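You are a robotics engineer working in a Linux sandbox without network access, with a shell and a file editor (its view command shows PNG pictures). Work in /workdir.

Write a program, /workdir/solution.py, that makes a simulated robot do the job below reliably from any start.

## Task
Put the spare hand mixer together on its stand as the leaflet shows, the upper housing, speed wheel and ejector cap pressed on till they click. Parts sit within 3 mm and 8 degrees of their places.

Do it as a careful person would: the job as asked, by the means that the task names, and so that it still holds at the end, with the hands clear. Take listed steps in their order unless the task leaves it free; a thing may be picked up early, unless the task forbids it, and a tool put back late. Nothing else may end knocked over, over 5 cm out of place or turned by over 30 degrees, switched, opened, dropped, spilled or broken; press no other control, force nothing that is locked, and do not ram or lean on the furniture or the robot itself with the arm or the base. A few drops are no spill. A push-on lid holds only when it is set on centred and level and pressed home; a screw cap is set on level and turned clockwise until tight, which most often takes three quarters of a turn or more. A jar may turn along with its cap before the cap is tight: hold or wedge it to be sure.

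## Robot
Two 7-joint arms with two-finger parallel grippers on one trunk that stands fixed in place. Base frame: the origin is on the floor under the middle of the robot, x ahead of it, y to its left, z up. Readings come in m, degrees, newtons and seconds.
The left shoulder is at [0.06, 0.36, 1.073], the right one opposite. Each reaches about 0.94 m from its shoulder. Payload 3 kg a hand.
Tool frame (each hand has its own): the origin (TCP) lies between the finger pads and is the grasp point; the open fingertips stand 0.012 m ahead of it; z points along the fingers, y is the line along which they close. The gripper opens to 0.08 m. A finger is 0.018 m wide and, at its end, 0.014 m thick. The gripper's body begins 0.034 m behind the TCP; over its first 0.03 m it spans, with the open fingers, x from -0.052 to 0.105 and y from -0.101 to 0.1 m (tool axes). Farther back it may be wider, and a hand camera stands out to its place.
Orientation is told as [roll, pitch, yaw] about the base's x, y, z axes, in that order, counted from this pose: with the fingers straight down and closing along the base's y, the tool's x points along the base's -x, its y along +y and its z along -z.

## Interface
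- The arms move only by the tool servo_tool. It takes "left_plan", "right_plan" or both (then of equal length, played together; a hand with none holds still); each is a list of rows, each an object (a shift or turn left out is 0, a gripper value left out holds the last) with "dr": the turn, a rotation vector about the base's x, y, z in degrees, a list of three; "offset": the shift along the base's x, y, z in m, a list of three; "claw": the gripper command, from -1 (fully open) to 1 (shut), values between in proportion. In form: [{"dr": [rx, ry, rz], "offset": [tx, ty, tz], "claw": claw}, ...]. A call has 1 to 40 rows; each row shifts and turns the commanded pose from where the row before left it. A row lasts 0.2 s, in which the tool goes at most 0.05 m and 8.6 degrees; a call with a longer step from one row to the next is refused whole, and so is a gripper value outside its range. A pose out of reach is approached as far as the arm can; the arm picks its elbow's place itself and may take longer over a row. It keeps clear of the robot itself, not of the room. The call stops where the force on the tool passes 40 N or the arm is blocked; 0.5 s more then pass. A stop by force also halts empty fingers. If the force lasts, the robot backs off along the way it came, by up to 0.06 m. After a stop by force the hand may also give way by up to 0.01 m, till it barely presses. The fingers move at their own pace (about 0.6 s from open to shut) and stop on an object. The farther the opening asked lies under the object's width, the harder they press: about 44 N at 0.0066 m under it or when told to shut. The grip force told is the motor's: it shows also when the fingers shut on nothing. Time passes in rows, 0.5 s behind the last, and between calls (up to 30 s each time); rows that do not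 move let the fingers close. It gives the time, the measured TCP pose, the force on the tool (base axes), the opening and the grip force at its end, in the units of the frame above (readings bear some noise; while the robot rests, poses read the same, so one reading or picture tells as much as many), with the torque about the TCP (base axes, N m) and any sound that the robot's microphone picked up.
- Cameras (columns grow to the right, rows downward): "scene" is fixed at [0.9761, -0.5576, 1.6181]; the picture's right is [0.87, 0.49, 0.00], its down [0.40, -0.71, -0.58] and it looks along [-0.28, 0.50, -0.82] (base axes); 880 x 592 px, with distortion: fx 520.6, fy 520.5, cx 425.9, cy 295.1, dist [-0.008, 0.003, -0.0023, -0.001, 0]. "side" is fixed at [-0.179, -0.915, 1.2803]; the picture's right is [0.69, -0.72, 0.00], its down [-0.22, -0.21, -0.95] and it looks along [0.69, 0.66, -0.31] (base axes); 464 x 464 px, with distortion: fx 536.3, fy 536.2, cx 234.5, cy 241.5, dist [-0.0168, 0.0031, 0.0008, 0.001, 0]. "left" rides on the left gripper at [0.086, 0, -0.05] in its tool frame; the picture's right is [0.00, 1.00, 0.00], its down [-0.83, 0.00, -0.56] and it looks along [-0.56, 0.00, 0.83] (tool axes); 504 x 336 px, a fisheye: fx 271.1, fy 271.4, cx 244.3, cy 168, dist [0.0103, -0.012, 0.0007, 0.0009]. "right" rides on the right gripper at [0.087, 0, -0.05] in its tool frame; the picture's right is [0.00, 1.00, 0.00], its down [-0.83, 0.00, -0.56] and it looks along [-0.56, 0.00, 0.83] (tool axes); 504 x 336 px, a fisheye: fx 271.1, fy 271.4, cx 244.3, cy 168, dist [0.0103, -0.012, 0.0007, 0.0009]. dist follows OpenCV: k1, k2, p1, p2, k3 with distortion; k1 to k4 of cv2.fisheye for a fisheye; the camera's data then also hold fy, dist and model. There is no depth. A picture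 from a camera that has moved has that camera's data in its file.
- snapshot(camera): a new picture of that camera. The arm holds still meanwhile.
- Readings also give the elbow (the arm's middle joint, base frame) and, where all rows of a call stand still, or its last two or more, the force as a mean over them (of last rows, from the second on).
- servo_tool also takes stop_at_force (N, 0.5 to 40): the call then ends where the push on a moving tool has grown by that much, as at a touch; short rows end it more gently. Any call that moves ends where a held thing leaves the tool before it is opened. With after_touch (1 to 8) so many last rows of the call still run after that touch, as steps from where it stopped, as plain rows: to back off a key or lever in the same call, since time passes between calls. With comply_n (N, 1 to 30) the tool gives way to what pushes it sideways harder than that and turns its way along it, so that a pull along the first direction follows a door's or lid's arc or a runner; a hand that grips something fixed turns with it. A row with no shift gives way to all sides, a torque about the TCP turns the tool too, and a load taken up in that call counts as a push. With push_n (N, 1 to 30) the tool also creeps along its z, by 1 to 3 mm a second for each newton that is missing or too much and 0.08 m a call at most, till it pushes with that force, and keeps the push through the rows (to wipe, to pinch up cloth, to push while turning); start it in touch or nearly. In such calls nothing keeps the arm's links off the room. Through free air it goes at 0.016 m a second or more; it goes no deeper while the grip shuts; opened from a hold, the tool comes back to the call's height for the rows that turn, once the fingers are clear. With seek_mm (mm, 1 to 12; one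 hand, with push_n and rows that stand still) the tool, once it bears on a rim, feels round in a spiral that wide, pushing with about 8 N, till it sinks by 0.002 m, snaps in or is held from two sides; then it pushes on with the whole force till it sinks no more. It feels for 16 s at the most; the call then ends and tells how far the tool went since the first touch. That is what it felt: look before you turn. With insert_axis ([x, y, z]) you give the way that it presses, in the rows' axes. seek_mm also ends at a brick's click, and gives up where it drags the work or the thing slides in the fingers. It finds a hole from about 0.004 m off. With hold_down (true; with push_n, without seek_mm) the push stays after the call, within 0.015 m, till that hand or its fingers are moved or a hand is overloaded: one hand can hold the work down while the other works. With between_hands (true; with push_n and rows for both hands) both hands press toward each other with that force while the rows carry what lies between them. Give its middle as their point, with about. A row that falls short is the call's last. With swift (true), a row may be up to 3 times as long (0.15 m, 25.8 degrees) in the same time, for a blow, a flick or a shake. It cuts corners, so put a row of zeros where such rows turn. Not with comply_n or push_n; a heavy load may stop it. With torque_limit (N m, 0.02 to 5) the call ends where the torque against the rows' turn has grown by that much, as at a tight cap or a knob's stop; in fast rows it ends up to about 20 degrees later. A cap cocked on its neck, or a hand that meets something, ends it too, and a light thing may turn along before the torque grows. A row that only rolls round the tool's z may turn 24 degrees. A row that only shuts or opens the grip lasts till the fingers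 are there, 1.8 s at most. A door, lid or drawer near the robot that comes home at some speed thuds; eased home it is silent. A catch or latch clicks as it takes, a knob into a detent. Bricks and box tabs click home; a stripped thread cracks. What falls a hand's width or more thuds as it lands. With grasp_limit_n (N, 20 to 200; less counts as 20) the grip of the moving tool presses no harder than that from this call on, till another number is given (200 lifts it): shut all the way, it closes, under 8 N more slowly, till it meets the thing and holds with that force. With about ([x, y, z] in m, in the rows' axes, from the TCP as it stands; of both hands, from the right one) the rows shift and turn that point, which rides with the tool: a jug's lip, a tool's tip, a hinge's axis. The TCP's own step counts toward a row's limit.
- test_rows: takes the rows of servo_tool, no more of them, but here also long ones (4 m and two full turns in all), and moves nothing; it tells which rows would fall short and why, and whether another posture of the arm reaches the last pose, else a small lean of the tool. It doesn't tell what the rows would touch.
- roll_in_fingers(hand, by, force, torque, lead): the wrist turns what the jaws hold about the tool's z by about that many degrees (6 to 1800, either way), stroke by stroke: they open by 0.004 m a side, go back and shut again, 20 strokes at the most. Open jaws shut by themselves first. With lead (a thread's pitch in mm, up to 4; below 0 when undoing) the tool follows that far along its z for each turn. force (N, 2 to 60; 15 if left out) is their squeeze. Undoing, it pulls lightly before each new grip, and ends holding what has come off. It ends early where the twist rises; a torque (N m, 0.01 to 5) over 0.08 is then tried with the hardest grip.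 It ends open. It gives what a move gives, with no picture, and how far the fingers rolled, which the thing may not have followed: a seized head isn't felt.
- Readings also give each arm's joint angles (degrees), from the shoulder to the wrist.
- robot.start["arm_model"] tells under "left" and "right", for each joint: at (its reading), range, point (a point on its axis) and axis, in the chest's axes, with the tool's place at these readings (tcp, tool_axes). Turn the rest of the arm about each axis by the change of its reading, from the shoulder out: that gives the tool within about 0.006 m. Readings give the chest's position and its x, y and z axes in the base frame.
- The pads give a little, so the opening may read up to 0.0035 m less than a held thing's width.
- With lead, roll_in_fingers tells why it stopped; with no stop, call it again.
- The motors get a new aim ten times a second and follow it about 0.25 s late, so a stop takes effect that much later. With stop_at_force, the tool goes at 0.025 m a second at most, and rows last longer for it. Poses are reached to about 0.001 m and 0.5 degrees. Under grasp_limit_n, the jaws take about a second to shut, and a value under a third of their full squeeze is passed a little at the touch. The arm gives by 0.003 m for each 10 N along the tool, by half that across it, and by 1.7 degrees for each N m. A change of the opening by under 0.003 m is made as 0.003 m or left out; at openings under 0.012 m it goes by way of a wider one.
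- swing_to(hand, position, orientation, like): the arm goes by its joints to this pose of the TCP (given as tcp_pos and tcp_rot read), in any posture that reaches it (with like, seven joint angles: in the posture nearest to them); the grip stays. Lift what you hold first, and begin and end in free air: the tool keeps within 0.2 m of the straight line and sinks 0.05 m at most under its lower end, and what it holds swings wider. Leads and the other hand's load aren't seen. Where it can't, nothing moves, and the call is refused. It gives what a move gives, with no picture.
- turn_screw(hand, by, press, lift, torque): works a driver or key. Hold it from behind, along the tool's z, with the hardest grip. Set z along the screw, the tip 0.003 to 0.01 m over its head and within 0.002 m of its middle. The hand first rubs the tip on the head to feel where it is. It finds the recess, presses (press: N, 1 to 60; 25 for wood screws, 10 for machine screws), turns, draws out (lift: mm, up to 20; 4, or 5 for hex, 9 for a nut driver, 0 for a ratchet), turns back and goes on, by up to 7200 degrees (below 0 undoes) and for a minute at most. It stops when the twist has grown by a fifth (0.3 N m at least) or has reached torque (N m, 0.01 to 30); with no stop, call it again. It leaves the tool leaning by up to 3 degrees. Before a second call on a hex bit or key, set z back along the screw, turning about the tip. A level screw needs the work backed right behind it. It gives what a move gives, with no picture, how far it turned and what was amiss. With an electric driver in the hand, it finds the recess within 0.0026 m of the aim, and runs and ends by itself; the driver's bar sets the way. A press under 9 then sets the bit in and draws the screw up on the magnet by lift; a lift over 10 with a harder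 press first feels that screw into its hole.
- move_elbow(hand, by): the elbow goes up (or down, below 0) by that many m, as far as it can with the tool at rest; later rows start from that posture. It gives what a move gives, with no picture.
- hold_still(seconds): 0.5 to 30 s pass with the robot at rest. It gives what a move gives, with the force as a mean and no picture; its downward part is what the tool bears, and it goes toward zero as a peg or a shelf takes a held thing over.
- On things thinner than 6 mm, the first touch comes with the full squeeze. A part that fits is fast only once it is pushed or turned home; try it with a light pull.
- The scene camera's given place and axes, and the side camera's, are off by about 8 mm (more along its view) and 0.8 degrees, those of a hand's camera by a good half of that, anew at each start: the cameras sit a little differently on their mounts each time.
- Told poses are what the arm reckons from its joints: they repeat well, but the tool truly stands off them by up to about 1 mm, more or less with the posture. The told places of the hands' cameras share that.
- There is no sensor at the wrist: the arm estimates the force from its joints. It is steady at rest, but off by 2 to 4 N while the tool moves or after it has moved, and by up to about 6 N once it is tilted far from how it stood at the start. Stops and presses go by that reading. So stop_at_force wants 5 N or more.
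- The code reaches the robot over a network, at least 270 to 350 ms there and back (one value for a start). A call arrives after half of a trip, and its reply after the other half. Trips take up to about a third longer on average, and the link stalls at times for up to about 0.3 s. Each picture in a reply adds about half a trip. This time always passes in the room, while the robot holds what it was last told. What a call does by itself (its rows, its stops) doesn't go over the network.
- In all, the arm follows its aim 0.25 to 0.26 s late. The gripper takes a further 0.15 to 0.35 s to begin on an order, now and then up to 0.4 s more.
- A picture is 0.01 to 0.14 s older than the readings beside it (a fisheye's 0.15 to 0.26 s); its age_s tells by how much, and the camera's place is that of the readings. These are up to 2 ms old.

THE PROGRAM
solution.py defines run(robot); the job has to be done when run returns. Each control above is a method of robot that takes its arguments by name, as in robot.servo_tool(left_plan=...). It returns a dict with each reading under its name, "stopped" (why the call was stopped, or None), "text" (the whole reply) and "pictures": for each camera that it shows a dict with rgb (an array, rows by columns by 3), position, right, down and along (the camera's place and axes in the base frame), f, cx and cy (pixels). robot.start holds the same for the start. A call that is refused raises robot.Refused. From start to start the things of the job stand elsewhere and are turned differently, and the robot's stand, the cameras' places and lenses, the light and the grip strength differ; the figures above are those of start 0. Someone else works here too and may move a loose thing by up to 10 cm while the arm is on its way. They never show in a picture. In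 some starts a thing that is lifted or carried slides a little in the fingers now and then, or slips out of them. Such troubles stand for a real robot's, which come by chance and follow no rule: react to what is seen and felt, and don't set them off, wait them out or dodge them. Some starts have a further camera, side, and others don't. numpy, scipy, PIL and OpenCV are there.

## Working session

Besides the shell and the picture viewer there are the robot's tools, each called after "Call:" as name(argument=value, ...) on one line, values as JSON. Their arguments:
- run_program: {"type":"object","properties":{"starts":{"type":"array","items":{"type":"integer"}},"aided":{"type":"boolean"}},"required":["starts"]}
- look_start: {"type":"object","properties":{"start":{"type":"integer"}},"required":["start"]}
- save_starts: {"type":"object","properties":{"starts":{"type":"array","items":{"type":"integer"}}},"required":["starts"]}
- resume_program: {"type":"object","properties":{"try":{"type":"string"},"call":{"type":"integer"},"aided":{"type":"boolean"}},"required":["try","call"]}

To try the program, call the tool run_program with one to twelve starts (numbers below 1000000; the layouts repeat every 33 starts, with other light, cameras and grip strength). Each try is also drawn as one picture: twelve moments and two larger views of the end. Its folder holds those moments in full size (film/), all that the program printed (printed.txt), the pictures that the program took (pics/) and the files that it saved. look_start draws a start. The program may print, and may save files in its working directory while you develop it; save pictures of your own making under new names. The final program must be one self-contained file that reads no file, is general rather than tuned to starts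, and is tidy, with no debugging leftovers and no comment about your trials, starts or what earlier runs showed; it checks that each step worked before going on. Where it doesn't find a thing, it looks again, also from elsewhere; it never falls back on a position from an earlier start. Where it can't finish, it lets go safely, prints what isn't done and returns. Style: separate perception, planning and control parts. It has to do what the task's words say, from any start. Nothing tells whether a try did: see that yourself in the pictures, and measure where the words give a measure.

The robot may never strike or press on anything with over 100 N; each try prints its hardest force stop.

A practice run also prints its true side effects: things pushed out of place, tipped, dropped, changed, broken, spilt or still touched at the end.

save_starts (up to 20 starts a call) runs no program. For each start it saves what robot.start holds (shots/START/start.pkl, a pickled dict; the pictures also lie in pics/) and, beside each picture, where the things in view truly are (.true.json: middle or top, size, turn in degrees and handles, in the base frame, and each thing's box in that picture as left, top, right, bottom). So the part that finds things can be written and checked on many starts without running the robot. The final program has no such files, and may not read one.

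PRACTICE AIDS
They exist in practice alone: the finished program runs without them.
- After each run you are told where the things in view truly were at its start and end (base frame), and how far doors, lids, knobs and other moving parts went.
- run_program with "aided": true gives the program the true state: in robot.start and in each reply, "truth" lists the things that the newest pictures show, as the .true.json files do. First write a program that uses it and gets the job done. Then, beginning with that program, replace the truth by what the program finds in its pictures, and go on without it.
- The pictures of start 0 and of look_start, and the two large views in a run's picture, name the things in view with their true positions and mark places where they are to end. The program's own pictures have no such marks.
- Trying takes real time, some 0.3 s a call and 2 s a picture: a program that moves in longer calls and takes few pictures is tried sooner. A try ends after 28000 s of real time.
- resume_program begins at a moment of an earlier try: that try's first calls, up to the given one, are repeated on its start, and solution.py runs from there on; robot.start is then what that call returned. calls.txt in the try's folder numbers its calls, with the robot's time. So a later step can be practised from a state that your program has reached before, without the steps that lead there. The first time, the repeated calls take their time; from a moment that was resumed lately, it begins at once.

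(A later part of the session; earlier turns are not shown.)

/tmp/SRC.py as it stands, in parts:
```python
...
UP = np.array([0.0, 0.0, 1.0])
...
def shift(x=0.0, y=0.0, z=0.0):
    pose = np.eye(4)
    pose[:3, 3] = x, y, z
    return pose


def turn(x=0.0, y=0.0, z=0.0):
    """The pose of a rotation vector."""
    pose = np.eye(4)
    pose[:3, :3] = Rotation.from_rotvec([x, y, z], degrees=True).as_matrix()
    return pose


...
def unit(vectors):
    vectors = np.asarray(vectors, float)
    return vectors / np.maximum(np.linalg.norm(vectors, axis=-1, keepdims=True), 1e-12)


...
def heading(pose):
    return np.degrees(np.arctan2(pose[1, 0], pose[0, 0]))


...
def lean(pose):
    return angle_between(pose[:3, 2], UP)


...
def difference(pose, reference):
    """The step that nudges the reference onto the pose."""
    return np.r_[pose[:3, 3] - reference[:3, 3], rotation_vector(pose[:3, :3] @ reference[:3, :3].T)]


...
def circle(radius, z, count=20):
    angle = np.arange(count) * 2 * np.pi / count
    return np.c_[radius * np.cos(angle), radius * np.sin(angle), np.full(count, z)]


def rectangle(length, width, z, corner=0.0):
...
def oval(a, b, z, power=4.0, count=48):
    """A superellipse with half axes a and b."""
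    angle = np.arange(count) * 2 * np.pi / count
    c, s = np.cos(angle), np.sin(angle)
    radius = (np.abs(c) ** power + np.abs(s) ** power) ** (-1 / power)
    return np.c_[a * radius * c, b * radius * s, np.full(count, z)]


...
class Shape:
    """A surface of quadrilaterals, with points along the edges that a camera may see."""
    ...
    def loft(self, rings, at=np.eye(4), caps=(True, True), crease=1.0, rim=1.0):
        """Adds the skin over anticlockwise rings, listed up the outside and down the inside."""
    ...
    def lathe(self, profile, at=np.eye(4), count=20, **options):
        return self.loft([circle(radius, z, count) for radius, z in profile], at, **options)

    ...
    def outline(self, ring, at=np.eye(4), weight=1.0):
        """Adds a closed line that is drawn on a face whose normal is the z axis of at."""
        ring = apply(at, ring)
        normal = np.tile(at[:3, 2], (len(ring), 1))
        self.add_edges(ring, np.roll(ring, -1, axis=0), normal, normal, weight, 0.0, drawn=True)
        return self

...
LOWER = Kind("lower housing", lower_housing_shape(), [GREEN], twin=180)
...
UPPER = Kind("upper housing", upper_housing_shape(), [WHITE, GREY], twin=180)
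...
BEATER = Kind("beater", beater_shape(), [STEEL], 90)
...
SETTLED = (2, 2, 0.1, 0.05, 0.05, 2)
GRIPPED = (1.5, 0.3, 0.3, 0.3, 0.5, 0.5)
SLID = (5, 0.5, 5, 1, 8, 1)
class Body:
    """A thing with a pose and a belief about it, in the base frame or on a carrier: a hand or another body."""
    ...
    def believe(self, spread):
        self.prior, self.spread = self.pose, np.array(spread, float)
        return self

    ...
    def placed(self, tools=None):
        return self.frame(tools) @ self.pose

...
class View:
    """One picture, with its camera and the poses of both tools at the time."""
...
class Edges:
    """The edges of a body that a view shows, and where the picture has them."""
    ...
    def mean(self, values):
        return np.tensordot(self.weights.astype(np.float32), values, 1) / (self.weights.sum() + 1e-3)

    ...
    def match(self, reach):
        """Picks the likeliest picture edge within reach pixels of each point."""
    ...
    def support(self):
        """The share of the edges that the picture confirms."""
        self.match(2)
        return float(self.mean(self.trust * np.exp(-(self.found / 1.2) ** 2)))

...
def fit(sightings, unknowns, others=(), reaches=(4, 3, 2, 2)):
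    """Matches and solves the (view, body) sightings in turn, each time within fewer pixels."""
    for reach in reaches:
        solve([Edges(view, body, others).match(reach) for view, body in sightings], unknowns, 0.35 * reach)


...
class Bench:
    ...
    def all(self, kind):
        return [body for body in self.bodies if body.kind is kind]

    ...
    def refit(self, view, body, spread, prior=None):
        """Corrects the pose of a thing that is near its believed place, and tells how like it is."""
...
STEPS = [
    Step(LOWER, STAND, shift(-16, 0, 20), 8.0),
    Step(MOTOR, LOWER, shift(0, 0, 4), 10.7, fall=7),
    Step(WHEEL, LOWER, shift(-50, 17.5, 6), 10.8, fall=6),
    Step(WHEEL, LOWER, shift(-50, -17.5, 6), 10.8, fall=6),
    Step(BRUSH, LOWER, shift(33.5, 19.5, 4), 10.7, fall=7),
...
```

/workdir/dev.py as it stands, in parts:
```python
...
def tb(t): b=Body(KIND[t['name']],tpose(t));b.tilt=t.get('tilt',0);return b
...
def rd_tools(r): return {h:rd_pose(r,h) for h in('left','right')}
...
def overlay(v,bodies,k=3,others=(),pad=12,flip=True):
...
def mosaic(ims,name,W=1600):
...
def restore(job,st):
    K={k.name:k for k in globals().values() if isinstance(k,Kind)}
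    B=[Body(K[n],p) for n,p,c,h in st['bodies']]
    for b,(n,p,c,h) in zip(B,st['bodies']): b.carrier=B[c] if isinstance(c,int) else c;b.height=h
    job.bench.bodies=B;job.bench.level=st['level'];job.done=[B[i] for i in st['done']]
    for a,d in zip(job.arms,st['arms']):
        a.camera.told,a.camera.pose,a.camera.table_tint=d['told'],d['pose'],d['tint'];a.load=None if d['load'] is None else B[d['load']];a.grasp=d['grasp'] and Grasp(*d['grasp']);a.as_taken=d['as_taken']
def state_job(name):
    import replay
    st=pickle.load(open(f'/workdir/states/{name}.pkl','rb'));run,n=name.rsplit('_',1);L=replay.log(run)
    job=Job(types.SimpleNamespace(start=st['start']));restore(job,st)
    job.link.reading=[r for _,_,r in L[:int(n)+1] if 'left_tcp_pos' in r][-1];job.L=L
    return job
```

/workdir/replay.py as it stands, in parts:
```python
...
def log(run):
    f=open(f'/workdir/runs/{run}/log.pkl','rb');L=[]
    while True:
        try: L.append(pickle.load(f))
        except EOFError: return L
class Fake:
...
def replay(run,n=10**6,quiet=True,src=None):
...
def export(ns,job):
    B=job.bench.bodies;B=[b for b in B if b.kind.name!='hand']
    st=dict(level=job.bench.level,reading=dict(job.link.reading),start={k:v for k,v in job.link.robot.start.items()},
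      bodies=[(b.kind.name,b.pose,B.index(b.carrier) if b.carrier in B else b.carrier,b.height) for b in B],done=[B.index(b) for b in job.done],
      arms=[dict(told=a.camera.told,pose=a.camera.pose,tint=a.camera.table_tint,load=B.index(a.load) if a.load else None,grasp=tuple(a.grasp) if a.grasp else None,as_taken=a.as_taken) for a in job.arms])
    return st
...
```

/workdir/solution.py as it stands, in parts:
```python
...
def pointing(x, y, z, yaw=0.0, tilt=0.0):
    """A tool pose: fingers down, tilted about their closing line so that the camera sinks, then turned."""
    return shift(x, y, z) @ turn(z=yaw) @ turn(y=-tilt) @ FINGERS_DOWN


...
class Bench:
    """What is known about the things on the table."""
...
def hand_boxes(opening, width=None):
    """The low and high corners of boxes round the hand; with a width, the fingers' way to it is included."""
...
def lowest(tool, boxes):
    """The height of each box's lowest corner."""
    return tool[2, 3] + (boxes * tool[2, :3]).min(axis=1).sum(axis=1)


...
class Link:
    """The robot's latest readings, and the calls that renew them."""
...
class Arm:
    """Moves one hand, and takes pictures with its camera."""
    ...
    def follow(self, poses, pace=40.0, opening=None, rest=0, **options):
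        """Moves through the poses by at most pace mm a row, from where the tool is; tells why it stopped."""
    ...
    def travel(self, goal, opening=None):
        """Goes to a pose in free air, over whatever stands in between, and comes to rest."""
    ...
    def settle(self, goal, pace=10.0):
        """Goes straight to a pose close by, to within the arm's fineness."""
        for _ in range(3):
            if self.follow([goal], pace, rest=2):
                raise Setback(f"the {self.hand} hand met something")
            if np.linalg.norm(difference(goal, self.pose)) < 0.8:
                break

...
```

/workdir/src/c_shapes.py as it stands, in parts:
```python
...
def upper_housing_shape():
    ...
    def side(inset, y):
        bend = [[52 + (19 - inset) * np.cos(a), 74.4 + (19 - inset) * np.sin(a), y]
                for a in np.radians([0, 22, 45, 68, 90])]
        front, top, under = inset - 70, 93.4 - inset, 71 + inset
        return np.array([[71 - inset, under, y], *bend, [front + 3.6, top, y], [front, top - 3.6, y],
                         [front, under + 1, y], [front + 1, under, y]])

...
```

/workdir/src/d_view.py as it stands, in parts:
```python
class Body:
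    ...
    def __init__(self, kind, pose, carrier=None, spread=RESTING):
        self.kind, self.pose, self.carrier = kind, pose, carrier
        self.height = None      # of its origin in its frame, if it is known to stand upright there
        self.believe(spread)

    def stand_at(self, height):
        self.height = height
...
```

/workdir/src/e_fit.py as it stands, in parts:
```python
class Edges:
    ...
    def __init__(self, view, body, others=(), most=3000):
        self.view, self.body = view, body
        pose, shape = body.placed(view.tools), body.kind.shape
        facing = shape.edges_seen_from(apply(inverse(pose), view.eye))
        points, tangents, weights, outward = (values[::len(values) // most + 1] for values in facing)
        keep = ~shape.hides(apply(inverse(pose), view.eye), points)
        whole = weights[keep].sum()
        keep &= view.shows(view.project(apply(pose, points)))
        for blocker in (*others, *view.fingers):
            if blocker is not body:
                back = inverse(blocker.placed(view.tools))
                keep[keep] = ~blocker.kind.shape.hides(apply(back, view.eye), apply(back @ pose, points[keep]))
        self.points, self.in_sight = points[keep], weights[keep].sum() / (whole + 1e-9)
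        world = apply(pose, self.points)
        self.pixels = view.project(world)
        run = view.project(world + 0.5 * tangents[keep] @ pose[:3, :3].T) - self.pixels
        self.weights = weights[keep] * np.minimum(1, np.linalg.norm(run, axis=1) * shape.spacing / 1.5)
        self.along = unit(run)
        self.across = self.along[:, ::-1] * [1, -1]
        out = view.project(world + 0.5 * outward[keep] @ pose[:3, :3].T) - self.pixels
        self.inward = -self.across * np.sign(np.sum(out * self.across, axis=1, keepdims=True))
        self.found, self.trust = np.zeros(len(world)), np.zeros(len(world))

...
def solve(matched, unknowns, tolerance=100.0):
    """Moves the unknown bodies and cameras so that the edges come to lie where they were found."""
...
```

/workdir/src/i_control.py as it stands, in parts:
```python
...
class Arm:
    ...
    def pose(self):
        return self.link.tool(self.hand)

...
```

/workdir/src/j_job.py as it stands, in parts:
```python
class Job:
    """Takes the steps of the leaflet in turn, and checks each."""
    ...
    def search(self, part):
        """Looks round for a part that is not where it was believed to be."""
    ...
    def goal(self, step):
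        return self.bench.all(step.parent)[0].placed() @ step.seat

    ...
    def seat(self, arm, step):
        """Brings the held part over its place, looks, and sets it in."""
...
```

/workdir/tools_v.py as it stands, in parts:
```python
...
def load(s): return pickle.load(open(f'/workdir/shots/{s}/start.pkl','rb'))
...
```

```bash
cd /workdir && python - <<'EOF'
import replay,numpy as np
for run,n in (('016_start3',116),('016_start10',284),('016_start25',283)):
    L=replay.log(run)
    for i in (n-2,n-1,n):
        name,k,r=L[i]
        if name!='servo_tool': continue
        h='left' if 'left_plan' in k else 'right'
        print(run,i,len(k[h+'_plan']),r['clock'],r[h+'_tcp_pos'],r[h+'_gripper_width'],r[h+'_finger_force'])
    print([l[:200] for l in r['text'].split('\n') if not l.startswith(('left','right','chest','clock','truth'))][:4])
EOF
for s in 1 2 3 5 7 9 10 25; do echo "== $s"; grep -E "NOT FOUND|found|not there|search|^[a-z].*: |thud" runs/016_start$s/printed.txt | head -8 | cut -c1-140; done
```

```text
016_start3 114 1 320.2 [0.6895, -0.2607, 0.7788] 0.013 45.3
016_start3 116 6 322.5 [0.6894, -0.2608, 0.8028] 0.0 34.8
['stopped in row 5 (right hand): the held thing left the tool; the commanded pose is now the measured one']
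016_start10 283 7 699.3 [0.8861, 0.2079, 0.904] 0.0437 40.7
016_start10 284 37 703.1 [0.8104, 0.1435, 0.9494] 0.0105 0.0
['stopped in row 15 (left hand): the held thing left the tool; the commanded pose is now the measured one']
016_start25 282 7 687.6 [0.8376, 0.279, 0.9046] 0.0436 38.5
016_start25 283 26 692.3 [0.7, 0.0569, 1.0181] 0.0 0.0
['heard: thud', 'stopped in row 19 (left hand): the held thing left the tool; the commanded pose is now the measured one']
== 1
== 2
brush holder: no hand can take the brush holder where it is
brush holder: no hand can take the brush holder where it is
brush holder: no hand can take the brush holder where it is
== 3
[11] NOT FOUND leaflet [0.36, 0.23]
[28] not there [0.02, 0.03] err[-32.  -64.5  -0. ] yaw-2 lean0/0
[30] search [0.71, 0.25] err[ 0.4 -1.6 -0. ] yaw-0 lean0/0
motor: the motor was not where it had been
brush holder: the fingers met something over the brush holder
brush holder: the brush holder has slipped out of the fingers
[120] search [0.55, 0.48] err[-10.7  -3.9  11. ] yaw-5 lean0/90
[122] not there [0.3, 0.33] err[-10.7  -3.9  11. ] yaw-5 lean0/90
== 5
upper housing: the right hand met something
upper housing: the right hand met something
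upper housing: the right hand met something
== 7
beater: the beater stays 27.4 mm over its place
== 9
[30] not there [0.0, 0.01] err[-56.6 -73.7  -0. ] yaw-6 lean0/0
[32] search [0.68, 0.37] err[ 0.6 -0.4 -0. ] yaw-1 lean0/0
motor: the motor was not where it had been
upper housing: the upper housing has slipped out of the fingers
[180] search [0.74, 0.58] err[ 0.9 -0.2  0.4] yaw-0 lean0/0
speed wheel: the speed wheel stays 8.5 mm over its place
speed wheel: the speed wheel stays 8.4 mm over its place
== 10
beater: the beater has slipped out of the fingers
[288] search [] None
[290] search [] None
[292] search [0.15] None
Not finished: the beater is not to be found.
== 25
upper housing: the upper housing has slipped out of the fingers
[176] search [0.27, 0.25] None
[178] search [0.59, 0.44] err[ 1.1 -0.3  0.6] yaw1 lean0/0
speed wheel: the speed wheel stays 8.6 mm over its place
    [283] heard: thud
beater: the beater has slipped out of the fingers
[288] search [] None
[290] search [0.17] None
```

```bash
cd /workdir && python - <<'EOF'
import re
for s in (1,2,3,5,7,9,10,25):
    out=[];kind=None;tk=None
    for l in open(f'runs/016_start{s}/printed.txt'):
        m=re.match(r'\[\d+\] == (.*) [\d.]+',l)
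        if m: kind=m[1]
        m=re.search(r'  taken err\[(.*?)\]',l)
        if m: tk=[float(x) for x in m[1].split()]
        m=re.search(r'as taken ([\d.]+) err\[(.*?)\] yaw(\S+) lean(\S+)',l)
        if m:
            e=[float(x) for x in m[2].split()]
            if max(map(abs,e))>2 or int(m[4].split('/')[1])>2 or abs(int(m[3]))>2: out.append(f'{kind} {e} yaw{m[3]} {m[4]}')
        m=re.search(r'down \((.*?)\) ([-\d.]+)',l)
        if m and m[1]!='0, 0' and kind!='beater': out.append(f'{kind[-6:]}:({m[1]})={m[2]}')
    print(s,'; '.join(out))
EOF
```

```text
1  wheel:(-1.5, 0)=8.57;  wheel:(1.5, 0)=1.97
2  wheel:(-1.5, 0)=0.23
3  wheel:(-1.5, 0)=10.26;  wheel:(1.5, 0)=0.67
5 worm wheel [2.6, 0.7, -0.5] yaw0 0/1;  wheel:(-1.5, 0)=0.28; upper housing [7.4, -3.3, -2.4] yaw-0 0/15; upper housing [7.2, -3.3, -2.3] yaw-0 0/13; upper housing [7.0, -3.1, -2.0] yaw-0 0/13
7  wheel:(-1.5, 0)=10.08;  wheel:(1.5, 0)=11.28;  wheel:(0, 1.5)=0.46; speed switch [0.1, 2.5, -0.2] yaw1 0/0
9  wheel:(-1.5, 0)=0.11; upper housing [-0.5, 3.1, -0.5] yaw1 0/0;  wheel:(-1.5, 0)=6.35;  wheel:(1.5, 0)=8.36;  wheel:(0, 1.5)=8.35;  wheel:(0, -1.5)=6.76;  wheel:(-3, 0)=7.08;  wheel:(3, 0)=8.46;  wheel:(-1.5, 0)=5.92;  wheel:(1.5, 0)=8.31;  wheel:(0, 1.5)=8.29;  wheel:(0, -1.5)=6.41;  wheel:(-3, 0)=7.03;  wheel:(3, 0)=8.41;  wheel:(-1.5, 0)=1.74; beater [-0.2, -1.9, -1.1] yaw-7 0/2
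10 worm wheel [2.2, 0.8, 0.1] yaw0 0/1;  wheel:(-1.5, 0)=11.56;  wheel:(1.5, 0)=1.06; holder:(-1.5, 0)=3.09; speed switch [0.2, 3.6, -0.4] yaw0 0/0; upper housing [-0.1, 2.5, -0.5] yaw0 0/0;  wheel:(-1.5, 0)=1.57; beater [-0.6, -1.7, -1.4] yaw-1 0/3
25 speed switch [-0.2, 1.7, 2.3] yaw-0 0/0; ejector yoke [1.2, -0.2, 2.5] yaw-0 0/1; spring:(-1.5, 0)=16.08; spring:(1.5, 0)=0.90;  wheel:(-1.5, 0)=7.67;  wheel:(1.5, 0)=6.82;  wheel:(0, 1.5)=5.97;  wheel:(0, -1.5)=8.08;  wheel:(-3, 0)=8.26;  wheel:(3, 0)=8.57;  wheel:(-1.5, 0)=7.90;  wheel:(1.5, 0)=7.31;  wheel:(0, 1.5)=1.80
```

```bash
cd /workdir && sed -n '/== upper/,/== beater/p' runs/016_start9/printed.txt | cut -c1-135 | head -44; sed -n '/== upper/,/== ejector cap/p' runs/016_start25/printed.txt | cut -c1-135|head -9
```

```text
[164] == upper housing 410.90
[167] parent [0.63] err[ 0.4 -0.1 -0.2] yaw-1 lean0/0
[170] pre [0.79, 0.59] err[-1.8  1.2  0.5] yaw0 lean0/0 [-3.5  2.9  0.   0.1 -0.   0. ]
[172] at part 0.18 [-0.5  0.2  0.1 -0.1 -0.3  0.2]
[173] gripped 26.90 [ 0.4  0.   0.6  0.  -0.2  0. ]
[174]   taken err[ 1.2  3.2 -0.5] yaw1 lean5/1
    [176] STOP stopped in row 3 (right hand): the held thing left the tool; the commanded pose is now the measured one
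upper housing: the upper housing has slipped out of the fingers
   truth [([0.836, -0.424, 0.791], -66.0, 0)] tcp [array([ 430.3,  430.1, 1019.8]), array([ 849.3, -417.6,  921.2])]
[180] search [0.74, 0.58] err[ 0.9 -0.2  0.4] yaw-0 lean0/0
[182] parent [0.65] err[ 0.4 -0.1 -0.1] yaw-0 lean0/0
[185] pre [0.74, 0.57] err[-2.1  1.6  0.4] yaw0 lean0/0 [-3.   1.8  0.   0.   0.1  0.1]
[187] at part -0.17 [ 0.1 -0.1 -0.1 -0.2  0.1  0.2]
[188] gripped 25.80 [-0.1  0.  -0.2 -0.  -0.2 -0. ]
[189]   taken err[-1.1  2.6 -0.6] yaw0 lean0/0
[192]   as taken 25.80 err[-0.5  3.1 -0.5] yaw1 lean0/0
[192]   loose [0.73] [ 0.3 -0.   0.3  0.2  0.8  0.2] err[-0.3  2.1 -1. ] yaw0 lean1/0
[192]   in hand [0.73] [ 0.3 -0.   0.3  0.2  0.8  0.2] err[-0.3  2.1 -1. ] yaw0 lean1/0
[196] down (0, 0) 1.67 planned 0.00 [-0.4  0.9  1.7 -0.9 -0.   0.4] [0.7, 1.5, 0.4]
    [197] heard: snap
[198] pressed True [ 0.5  1.8  0.1 -0.8 -0.3  0.6] [-9.5, -1.2, 26.5]
[201] seated 0.78 [-1.1 -1.1  1.   0.2  0.2  0.6] err[-1.9  1.8 -0.1] yaw0 lean0/0
[201] == ejector cap 511.80
[203] pre [0.87] err[ 0.9  0.3 -0.2] yaw0 lean0/0 [-0.2  0.5 -0.  -0.  -0.  -1.5]
[205] at part 0.34 [-0.3  0.1  0.3  0.2 -0.3 -0.1]
[206] gripped 17.00 [-0.2  0.   0.4  0.   0.3  0. ]
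[207]   taken err[ 0.9  0.4 -0.2] yaw0 lean0/0
[210]   as taken 17.00 err[0.8 0.6 0.1] yaw0 lean1/1
[210]   loose [0.91] [ 0.3 -0.  -0.2  0.1 -1.5 -0. ] err[0.4 0.5 0.6] yaw0 lean1/1
[210]   in hand [0.87] [-0.4 -0.1  0.3  0.   0.2 -0. ] err[1.  0.5 0.3] yaw0 lean0/1
[210] parent [0.69] err[ 0.6  0.6 -0.9] yaw-0 lean0/0
[212] down (0, 0) 1.65 planned 0.00 [ 0.3 -0.   1.7 -0.2 -0.1  0.2] [-0.7, -0.7, -0.5]
    [213] heard: snap
[214] pressed True [ 0.8  0.7 -0.6  0.1 -1.   0.2] [-9.2, -2.1, 27.9]
[217] seated 0.86 [-0.2 -0.3  0.6  0.5 -0.5 -0.1] err[0.5 0.2 0.1] yaw0 lean1/0
[217] == speed wheel 550.80
[219] pre [0.76] err[ 0.5  0.1 -0.3] yaw0 lean0/0 [-0.3  0.5 -0.  -0.   0.   0.3]
[221] at part -0.40 [ 0.4  0.1 -0.4 -0.   0.2 -0. ]
[222] gripped 20.10 [ 0.4  0.  -0.4  0.  -0.2  0. ]
[223]   taken err[ 0.5  0.2 -0.3] yaw0 lean0/0
[227]   as taken 20.10 err[-0.4  1.5 -0.4] yaw0 lean0/0
[227]   loose [0.88] [ 0.3 -0.  -0.6  0.  -0.9  0. ] err[-0.6  1.7 -0.1] yaw0 lean1/0
[227]   in hand [0.88] [ 0.1  0.  -0.5  0.  -0.3  0. ] err[-0.7  1.8 -0.2] yaw0 lean0/0
[227] parent [0.6] err[-3.1  1.2 -1. ] yaw-0 lean0/0
[162] == upper housing 404.10
[165] parent [0.54] err[ 0.7 -1.  -0.1] yaw0 lean0/0
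[167] pre [0.65, 0.5] err[0.6 1.4 0.5] yaw-1 lean0/0 [-1.4  2.   0.1 -0.  -0.   0.2]
[169] at part 0.47 [-0.4 -0.4  0.3 -0.1 -0.1  0.1]
[170] gripped 26.80 [1.4 0.  4.  0.  0.1 0. ]
[171]   taken err[ 3.6 -1.7 -1.8] yaw-1 lean9/4
    [172] STOP stopped in row 5 (right hand): the held thing left the tool; the commanded pose is now the measured one
upper housing: the upper housing has slipped out of the fingers
   truth [([0.911, -0.409, 0.791], -134.0, 0)] tcp [array([ 430.4,  429.6, 1019.9]), array([ 892.5, -413.5,  851.6])]
```

```bash
cd /workdir && export OMP_NUM_THREADS=1 OPENBLAS_NUM_THREADS=1; (python replay.py 016_start9 226 & python replay.py 016_start25 221; wait) && cat >> dev.py <<'EOF'
def log_view(job,n):
    name,k,r=job.L[n];h=k['camera'];rd=[r for _,_,r in job.L[:n+1] if 'left_tcp_pos' in r][-1]
    arm=job.left if h=='left' else job.right
    v=View(r['pictures'][h],arm.camera,rd_tools(rd),1000*rd[h+'_gripper_width']);v.truth=r.get('truth');return v
EOF
cat > t2.py <<'EOF'
from dev import *
ims=[]
for name,n in (('016_start9_226',227),('016_start25_221',222)):
    job=state_job(name);v=log_view(job,n);U=job.bench.all(UPPER)[0];Lo=job.bench.all(LOWER)[0]
    print('upper before',U.pose[:3,3],U.placed()[:3,3],heading(U.placed()),'lower',Lo.placed()[:3,3],[t['centre'] for t in v.truth if 'housing' in t['name']])
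    U.pose=STEPS[9].seat
    ims.append(overlay(v,[U],k=2,others=job.bench.bodies,pad=None)[100:,150:900])
mosaic(ims,'t2',1500)
EOF
python t2.py; ls view | tail -3
```

```text
saved 11 [None, 'speed wheel']
saved 11 [None, 'speed wheel']
upper before [-0.1   0.44 27.72] [764.8  -90.03 787.68] -90.0468824439548 lower [764.37 -90.13 759.96] [[0.764, -0.09, 0.777], [0.764, -0.09, 0.84]]
upper before [-0.22 -0.12 27.68] [765.6  -89.68 787.63] -90.04916936043713 lower [765.72 -89.91 759.95] [[0.765, -0.09, 0.777], [0.765, -0.09, 0.84]]
b.png
c.png
t2.png
```

View /workdir/view/t2.png

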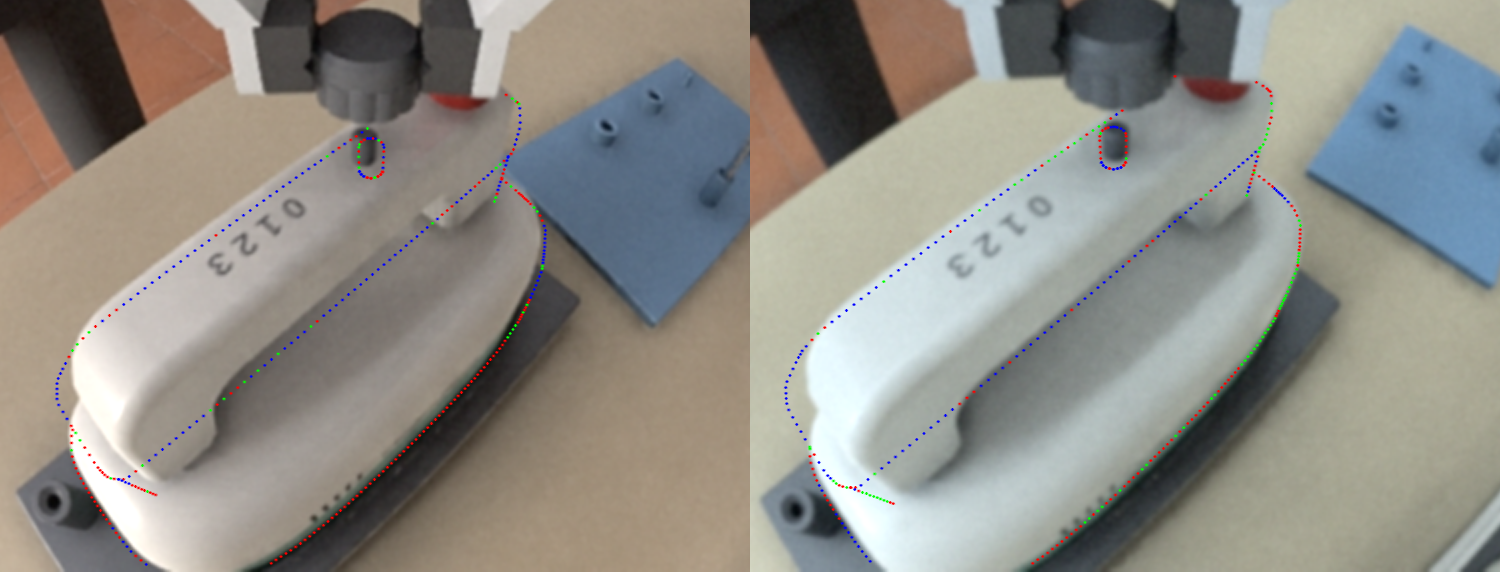

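```bash
cd /workdir && export OMP_NUM_THREADS=1 OPENBLAS_NUM_THREADS=1; cat > t2.py <<'EOF'
from dev import *
ims=[]
job=state_job('016_start25_221');U=job.bench.all(UPPER)[0];U.pose=STEPS[9].seat
for n in (274,):
    v=log_view(job,n);ims.append(overlay(v,[U],k=3,others=job.bench.bodies,pad=14))
job=state_job('016_start9_226');U=job.bench.all(UPPER)[0];U.pose=STEPS[9].seat
for n in (291,314):
    v=log_view(job,n);ims.append(overlay(v,[U],k=3 if n<300 else 2,others=job.bench.bodies,pad=14))
v=log_view(job,180);t=[t for t in v.truth if t['name'].startswith('upper')][0];B=tb(t);print(t)
ims.append(overlay(v,[B],k=3,pad=14))
mosaic(ims,'t2',1500)
EOF
python t2.py
```

```text
{'name': 'upper mixer housing', 'centre': [0.836, -0.424, 0.791], 'size': [0.184, 0.082, 0.103], 'yaw': -66.0, 'tilt': 0, 'foot_top_z': [0.74, 0.843]}
```

View /workdir/view/t2.png

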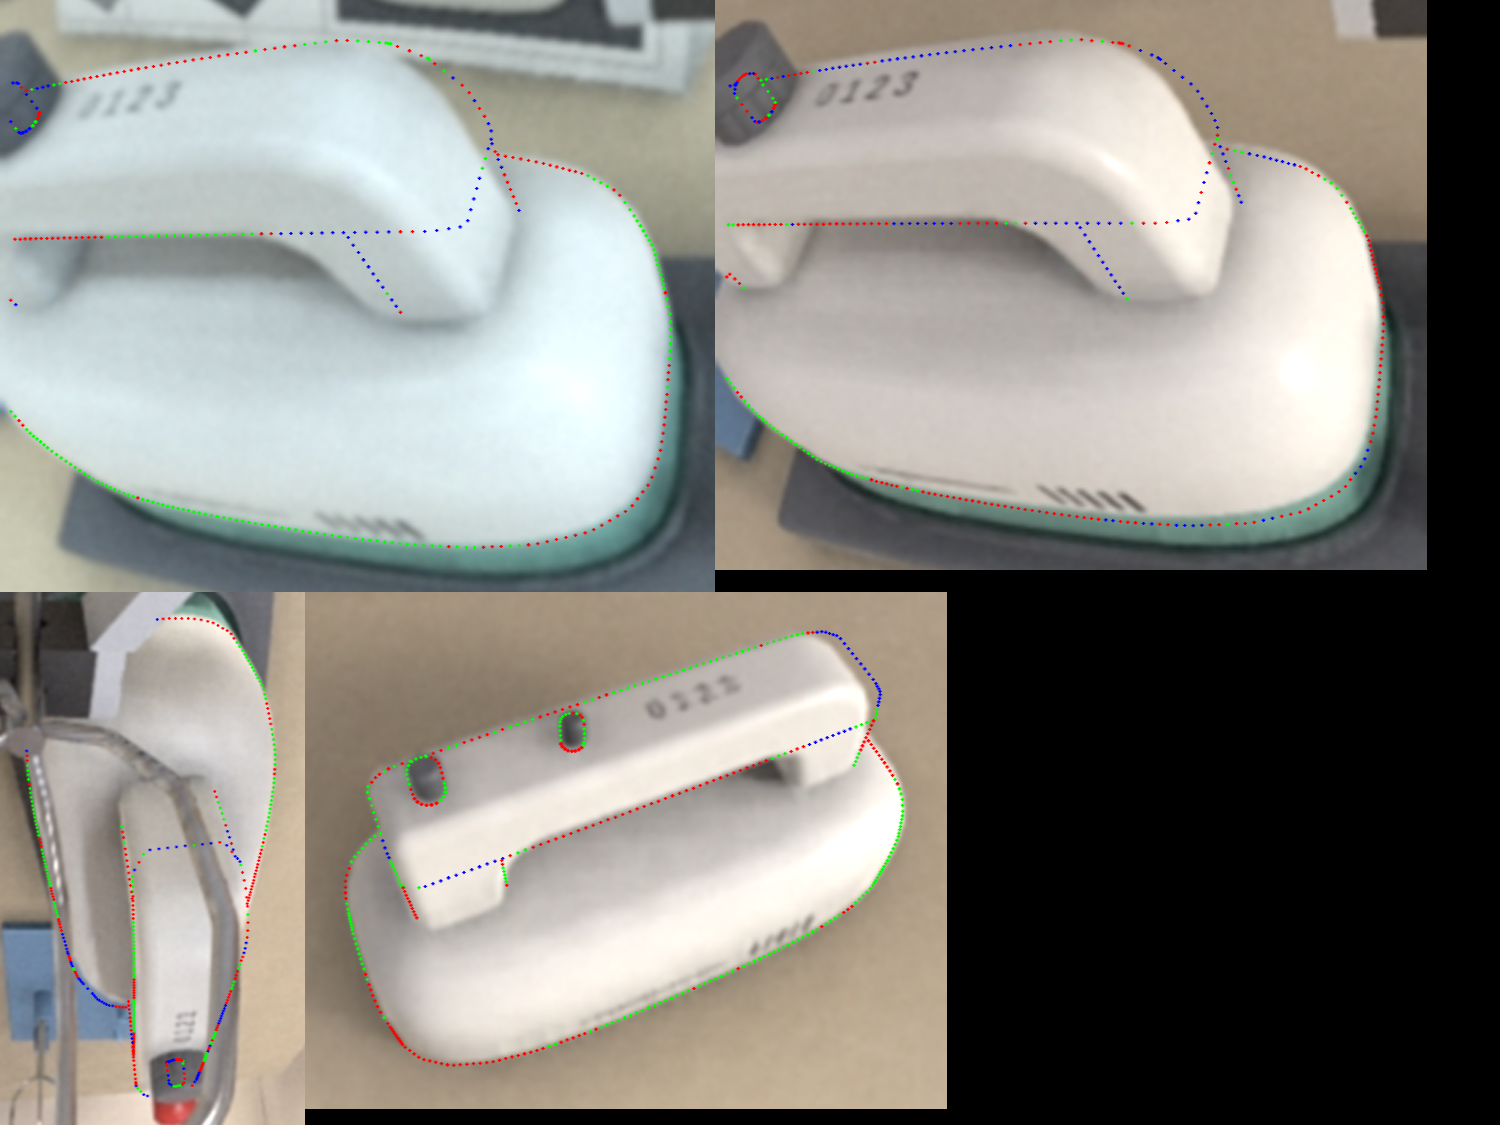

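```bash
cd /workdir && export OMP_NUM_THREADS=1 OPENBLAS_NUM_THREADS=1; cat > t2.py <<'EOF'
from dev import *
def mk(cx,r,legtop,legbot,ztop=80):
    dome = [(0, 0, 0), (0.3, 0.4, 20), (2.6, 3.2, 34), (10.3, 9.5, 44), (22, 17, 48.5)]
    shape = Shape(2.0).loft([oval(92.2 - a, 41.2 - b, z, 4.15) for a, b, z in dome])
    def side(inset, y):
        bend = [[cx + (r - inset) * np.cos(a), 93.4-r + (r - inset) * np.sin(a), y] for a in np.radians([20, 37, 55, 72, 90])]
        front, top, under = inset - 70, 93.4 - inset, 71 + inset
        return np.array([[bend[0][0]+0.3*(bend[0][1]-under), under, y], *bend, [front + 3.6, top, y], [front, top - 3.6, y], [front, under + 1, y], [front + 1, under, y]])
    shape.loft([side(3.6, -12.9), side(0, -9.3), side(0, 9.3), side(3.6, 12.9)], turn(x=90), crease=0)
    shape.loft([rectangle(26.5, 25.8, z, 6) for z in (45.5, 74)], shift(-56.75), crease=0)
    shape.loft([rectangle(24, 25.8, z, 6)+[x,0,0] for z,x in ((45.5,legbot), (76,legtop))], crease=0)
    for x, radius, top in ((-56, 3.9, 102.7), (-20, 2.85, 101.8)):
        shape.lathe([(radius, 93.4), (radius, top - 1), (radius - 1, top)], shift(x), crease=3, rim=3)
        shape.outline(circle(radius, 93.4), shift(x), weight=3)
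    return shape
V=[]
for name,ns in (('016_start25_221',(274,222,178)),('016_start9_226',(291,227,180,185))):
    job=state_job(name);U=job.bench.all(UPPER)[0];U.pose=STEPS[9].seat
    for n in ns:
        v=log_view(job,n);t=[t for t in v.truth if t['name'].startswith('upper')][0]
        B=Body(UPPER,U.placed()) if t['centre'][2]>.8 else tb(t);B.believe((2,2,1,.5,.5,2));V.append((v,B,B.pose,[b for b in job.bench.bodies if b.kind is not UPPER]))
def score(p):
    UPPER.shape=mk(*p);s=[]
    for v,B,P,o in V:
        B.pose=P;fit([(v,B)],[B],o,(3,2,2));e=Edges(v,B,o);e.weights=e.weights*(e.points[:,0]>30)*(e.points[:,2]>47);s.append(e.support())
    return np.mean(s)
p=np.array([44,20,52,61.]);best=score(p)
for st in (3,1.5):
  for it in range(2):
    for i in range(4):
        for d in (-st,st):
            q=p.copy();q[i]+=d;s=score(q)
            if s>best: best,p=s,q
print(p,best);score(p)
mosaic([overlay(v,[B],k=2,others=o,pad=10) for v,B,P,o in V[:1]+V[4:6]],'t2',1500)
print([difference(B.pose,P)[:3].round(1) for v,B,P,o in V])
EOF
python t2.py
```

```text
[47.  18.5 53.5 58. ] 0.4412578098969758
[array([-0. ,  0.4,  0.7]), array([-0.6,  1.6,  0.4]), array([-0. ,  0.4,  1. ]), array([1. , 1.1, 0.5]), array([-0.9,  1.3,  0.1]), array([ 0.9, -0.4,  0. ]), array([-0.9, -0.7,  2.1])]
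```

View /workdir/view/t2.png

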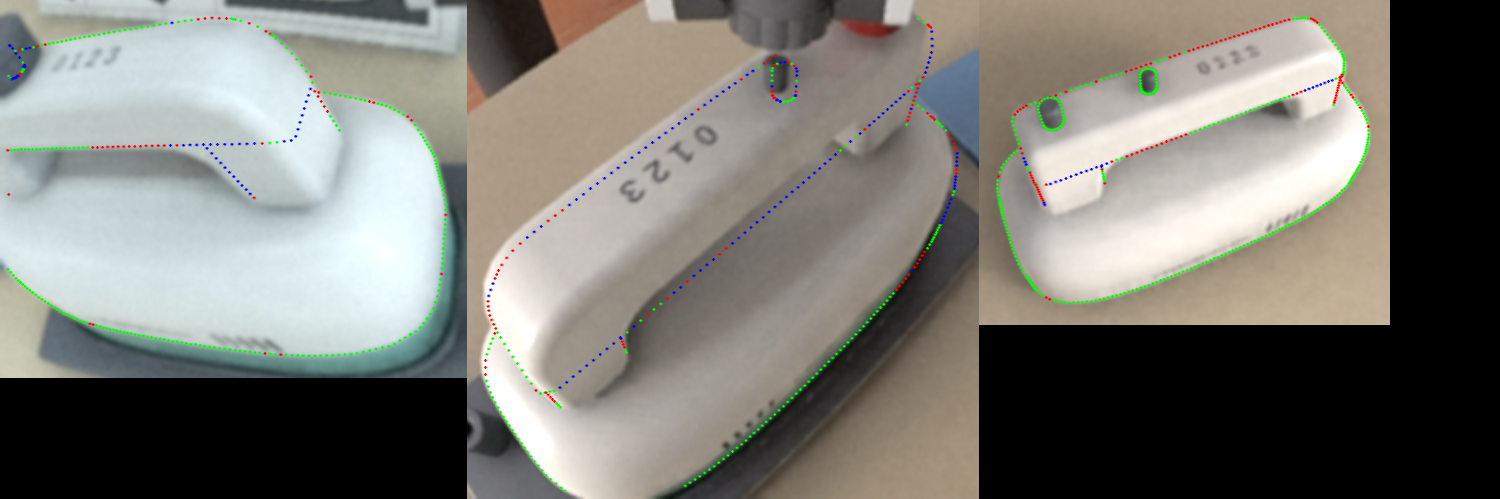

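```bash
cd /workdir && python - <<'EOF'
p='src/c_shapes.py';s=open(p).read()
old=s[s.index("        bend = [[52"):s.index("    for x, radius, top in ((-56")]
new='''        bend = [[47 + (18.5 - inset) * np.cos(a), 74.9 + (18.5 - inset) * np.sin(a), y]
                for a in np.radians([20, 37, 55, 72, 90])]
        front, top, under = inset - 70, 93.4 - inset, 71 + inset
        return np.array([[66.5 - inset, under, y], *bend, [front + 3.6, top, y], [front, top - 3.6, y],
                         [front, under + 1, y], [front + 1, under, y]])

    shape.loft([side(3.6, -12.9), side(0, -9.3), side(0, 9.3), side(3.6, 12.9)], turn(x=90), crease=0)
    for length, foot, head in ((26.5, -56.75, -56.75), (24, 59, 53.5)):
        shape.loft([rectangle(length, 25.8, z, 6) + [x, 0, 0] for x, z in ((foot, 45.5), (head, 75))], crease=0)
'''
s=s.replace(old,new);open(p,'w').write(s)
EOF
cat > cap.py <<'EOF'
"""captures the state at each look before an insertion, and the probes after it"""
import replay,sys,pickle,numpy as np,io,contextlib,os
run=sys.argv[1];out=[]
ns={'__name__':'sol'};src=f'/workdir/runs/{run}/solution.py';exec(compile(open(src).read(),src,'exec'),ns)
jobs=[];init=ns['Job'].__init__
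def hook(s,*a): jobs.append(s);init(s,*a)
ns['Job'].__init__=hook;os.chdir('/tmp');ns['open']=lambda name,mode='r':open('/dev/null' if 'w' in mode else name,mode)
def trace(*a):
    job=jobs[0];n=ns['Spy'].now.n
    if a[0]=='  as taken':
        st=replay.export(ns,job);st.pop('start');st['reading']={k:v for k,v in st['reading'].items() if k!='pictures'};out.append(dict(n=n,st=st,probes=[]))
    if a[0]=='down':
        arm=[x for x in job.arms if x.load][0];out[-1]['probes'].append((a[1],a[2],arm.pose))
ns['trace']=trace
try:
    with contextlib.redirect_stdout(io.StringIO()): ns['run'](replay.Fake(replay.log(run),10**6))
except replay.Stop: pass
pickle.dump(out,open(f'/workdir/states/{run}.seats','wb'))
EOF
export OMP_NUM_THREADS=1 OPENBLAS_NUM_THREADS=1; time (for s in 1 2 3 5 7 9 10 25; do echo 016_start$s; done | xargs -P2 -n1 python cap.py)
```

```text
real	3m40.665s
user	6m38.086s
sys	0m3.993s
```

```bash
cd /workdir && python - <<'EOF'
p='src/e_fit.py';s=open(p).read()
s=s.replace("""        self.along = unit(run)
""","""        if body.focus is not None:
            self.weights *= 0.03 + np.exp(-np.sum((self.points - body.focus) ** 2, axis=1) / 20 ** 2)
        self.along = unit(run)
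""");open(p,'w').write(s)
p='src/d_view.py';s=open(p).read()
s=s.replace("""        self.believe(spread)

    def stand_at""","""        self.focus = None       # a point of its own round which it is to be measured best
        self.believe(spread)

    def stand_at""");open(p,'w').write(s)
EOF
cat > t3.py <<'EOF'
from dev import *
import replay
def seats(run):
    L=replay.log(run)
    for d in pickle.load(open(f'states/{run}.seats','rb')):
        job=Job(types.SimpleNamespace(start=L[0][2]));restore(job,d['st']);job.link.reading=d['st']['reading'];job.L=L
        yield job,d,log_view(job,d['n'])
if __name__=='__main__':
  R={}
  for s in sys.argv[1:]:
    for job,d,v in seats('016_start'+s):
        step=STEPS[len(job.done)];arm=[a for a in job.arms if a.load][0];part=arm.load;B=job.bench;par=B.all(step.parent)[0]
        if step.kind in(BEATER,UPPER) or not d['probes']: continue
        _,h,T=d['probes'][-1]
        if h>(8 if step.fall else 3.5): continue
        res=[];P0=par.pose
        for sp in (GRIPPED,SLID):
            part.pose=arm.as_taken;B.refit(v,part,sp,arm.as_taken)
            for mode in (0,1,2):
                par.pose=P0;par.focus=None
                if mode>=1: B.refit(v,par,SETTLED)
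                if mode==2: par.focus=step.seat[:3,3]+[0,0,step.entry];B.refit(v,par,(2,2,.1,.05,.05,.3),par.pose)
                tip=(T@part.pose)[:3,3];e=job.goal(step)[:3,3]-tip;ahead=unit((T[:3,2]-T[:3,0])*[1,1,0]);res.append([e@ahead,e@np.cross(UP,ahead)])
        R.setdefault(step.kind.name,[]).append(res)
        if len(d['probes'])>1: print(s,step.kind.name,len(d['probes']),np.array(res).round(1).tolist())
  for k,r in R.items(): r=np.array(r);print(k,len(r),'mean',r.mean(0).round(1).tolist(),'rms',np.sqrt((r**2).sum(2).mean(0)).round(2))
EOF
python t3.py 1 2 3 5 7 9 10 25
```

```text
1 speed wheel 3 [[-2.2, -0.7], [-1.4, 0.4], [-1.4, 0.5], [-2.5, -0.7], [-1.7, 0.4], [-1.7, 0.5]]
2 worm wheel 2 [[1.6, -0.3], [1.1, -0.3], [1.0, -0.3], [2.3, -0.3], [1.9, -0.3], [1.8, -0.4]]
3 worm wheel 3 [[-1.4, 2.9], [-2.3, -0.2], [-2.1, 1.2], [-1.6, 2.6], [-2.4, -0.4], [-2.3, 0.9]]
5 worm wheel 2 [[0.8, 0.8], [0.6, 0.3], [0.6, 0.3], [1.6, 0.7], [1.4, 0.2], [1.4, 0.2]]
7 worm wheel 4 [[0.3, -2.1], [-0.0, -1.9], [-0.0, -1.9], [0.7, -1.8], [0.4, -1.7], [0.4, -1.6]]
9 worm wheel 2 [[1.3, 0.0], [0.8, -0.4], [0.9, -0.3], [2.8, 0.1], [2.3, -0.3], [2.4, -0.2]]
9 speed wheel 2 [[0.8, 0.9], [0.9, 0.4], [0.8, 0.5], [0.9, 0.9], [1.0, 0.4], [0.9, 0.5]]
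10 worm wheel 3 [[-2.9, 3.0], [-2.4, 0.6], [-1.7, 0.3], [-0.4, 2.9], [0.1, 0.6], [0.8, 0.3]]
10 brush holder 2 [[1.0, 0.3], [1.1, 0.1], [0.9, 0.0], [-0.6, 0.3], [-0.6, 0.1], [-0.8, 0.1]]
10 speed wheel 2 [[-0.2, -0.9], [1.0, 0.8], [1.0, 0.8], [-0.5, -0.9], [0.7, 0.8], [0.8, 0.8]]
25 ejector spring 3 [[-2.2, 0.6], [-2.6, 0.1], [-2.6, 0.1], [1.0, 1.3], [0.6, 0.7], [0.6, 0.7]]
25 speed wheel 4 [[-0.3, -1.3], [0.0, -1.6], [-0.0, -1.6], [-0.5, -1.3], [-0.2, -1.6], [-0.2, -1.7]]
lower housing 8 mean [[-0.5, -0.7], [-0.5, 0.3], [-0.5, 0.3], [-0.4, -0.8], [-0.4, 0.2], [-0.4, 0.2]] rms [1.73 0.8  0.79 1.73 0.85 0.86]
motor 8 mean [[-0.4, 0.7], [-0.2, 0.3], [-0.3, 0.3], [-0.5, 0.6], [-0.2, 0.3], [-0.3, 0.3]] rms [1.42 0.64 0.64 1.39 0.65 0.67]
worm wheel 16 mean [[-0.4, 0.5], [-0.3, 0.0], [-0.3, 0.0], [1.0, 0.5], [1.1, -0.0], [1.1, -0.0]] rms [2.11 1.17 1.06 2.22 1.65 1.71]
brush holder 14 mean [[-0.4, -0.4], [-0.2, 0.2], [-0.0, 0.2], [-1.0, -0.4], [-0.9, 0.2], [-0.7, 0.3]] rms [1.17 0.65 0.8  1.52 1.15 1.23]
speed switch 6 mean [[-0.3, -0.1], [-0.4, -0.0], [-0.4, 0.0], [-0.2, -0.1], [-0.4, -0.0], [-0.3, -0.0]] rms [0.97 0.97 0.94 0.99 1.01 1.07]
ejector yoke 6 mean [[-1.1, 0.9], [-0.5, 0.1], [-0.4, 0.1], [-1.5, 0.9], [-0.8, 0.1], [-0.8, 0.1]] rms [1.91 0.72 0.65 1.99 1.03 0.96]
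ejector spring 6 mean [[-0.7, 0.6], [-0.7, 0.0], [-0.7, 0.0], [-1.0, 0.7], [-1.0, 0.1], [-1.0, 0.1]] rms [1.29 1.15 1.12 1.92 1.62 1.59]
ejector cap 5 mean [[-1.7, 0.9], [-0.2, -0.1], [-0.1, -0.0], [-1.4, 0.9], [0.1, -0.1], [0.2, -0.0]] rms [2.24 0.39 0.36 2.02 0.35 0.4 ]
speed wheel 5 mean [[-1.0, -0.6], [0.1, 0.1], [0.1, 0.1], [-1.2, -0.6], [-0.0, 0.1], [-0.0, 0.1]] rms [2.01 1.22 1.23 2.1  1.29 1.3 ]
```

```bash
cd /workdir && python - <<'EOF'
p='src/e_fit.py';s=open(p).read()
s=s.replace("""        if body.focus is not None:
            self.weights *= 0.03 + np.exp(-np.sum((self.points - body.focus) ** 2, axis=1) / 20 ** 2)
""","");open(p,'w').write(s)
p='src/d_view.py';s=open(p).read()
s=s.replace("""        self.focus = None       # a point of its own round which it is to be measured best
""","");open(p,'w').write(s)
EOF
(cat src/*.py; cat <<'EOF'
def run(robot):
    link,bench=Link(robot),Bench();arm=Arm(link,'right',bench)
    def probe(x,y,yaw,tilt,roll=0):
        T=pointing(x,y,740,yaw,tilt)@turn(x=roll);model=-(lowest(T,hand_boxes(10)).min()-740)
        if arm.planner.linkage.solve([shift(z=model)@T])[1][0]==np.inf: print('unreachable',yaw,tilt);return
        arm.travel(shift(z=model+25)@T,10);arm.settle(shift(z=model+6)@T)
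        arm.follow([shift(z=-5)@T],2,rest=1,stop_at_force=5)
        print(yaw,tilt,roll,'model',round(model,1),'touch',round(arm.pose[2,3]-740,1),np.round(difference(arm.pose,T)[3:],1),link.reading['right_torque'],link.reading['right_contact_force'])
        arm.follow([shift(z=model+30)@T],15)
    for t in (0,15,25,32,40,50,65): probe(720,-570,0,t)
    for t in (-20,-35,-45,-55,-65,-75,-88): probe(660,-520,-90,t)
    for r in (15,25,35): probe(680,-560,-90,0,r)
EOF
) > solution.py
```

```text
(no output)
```

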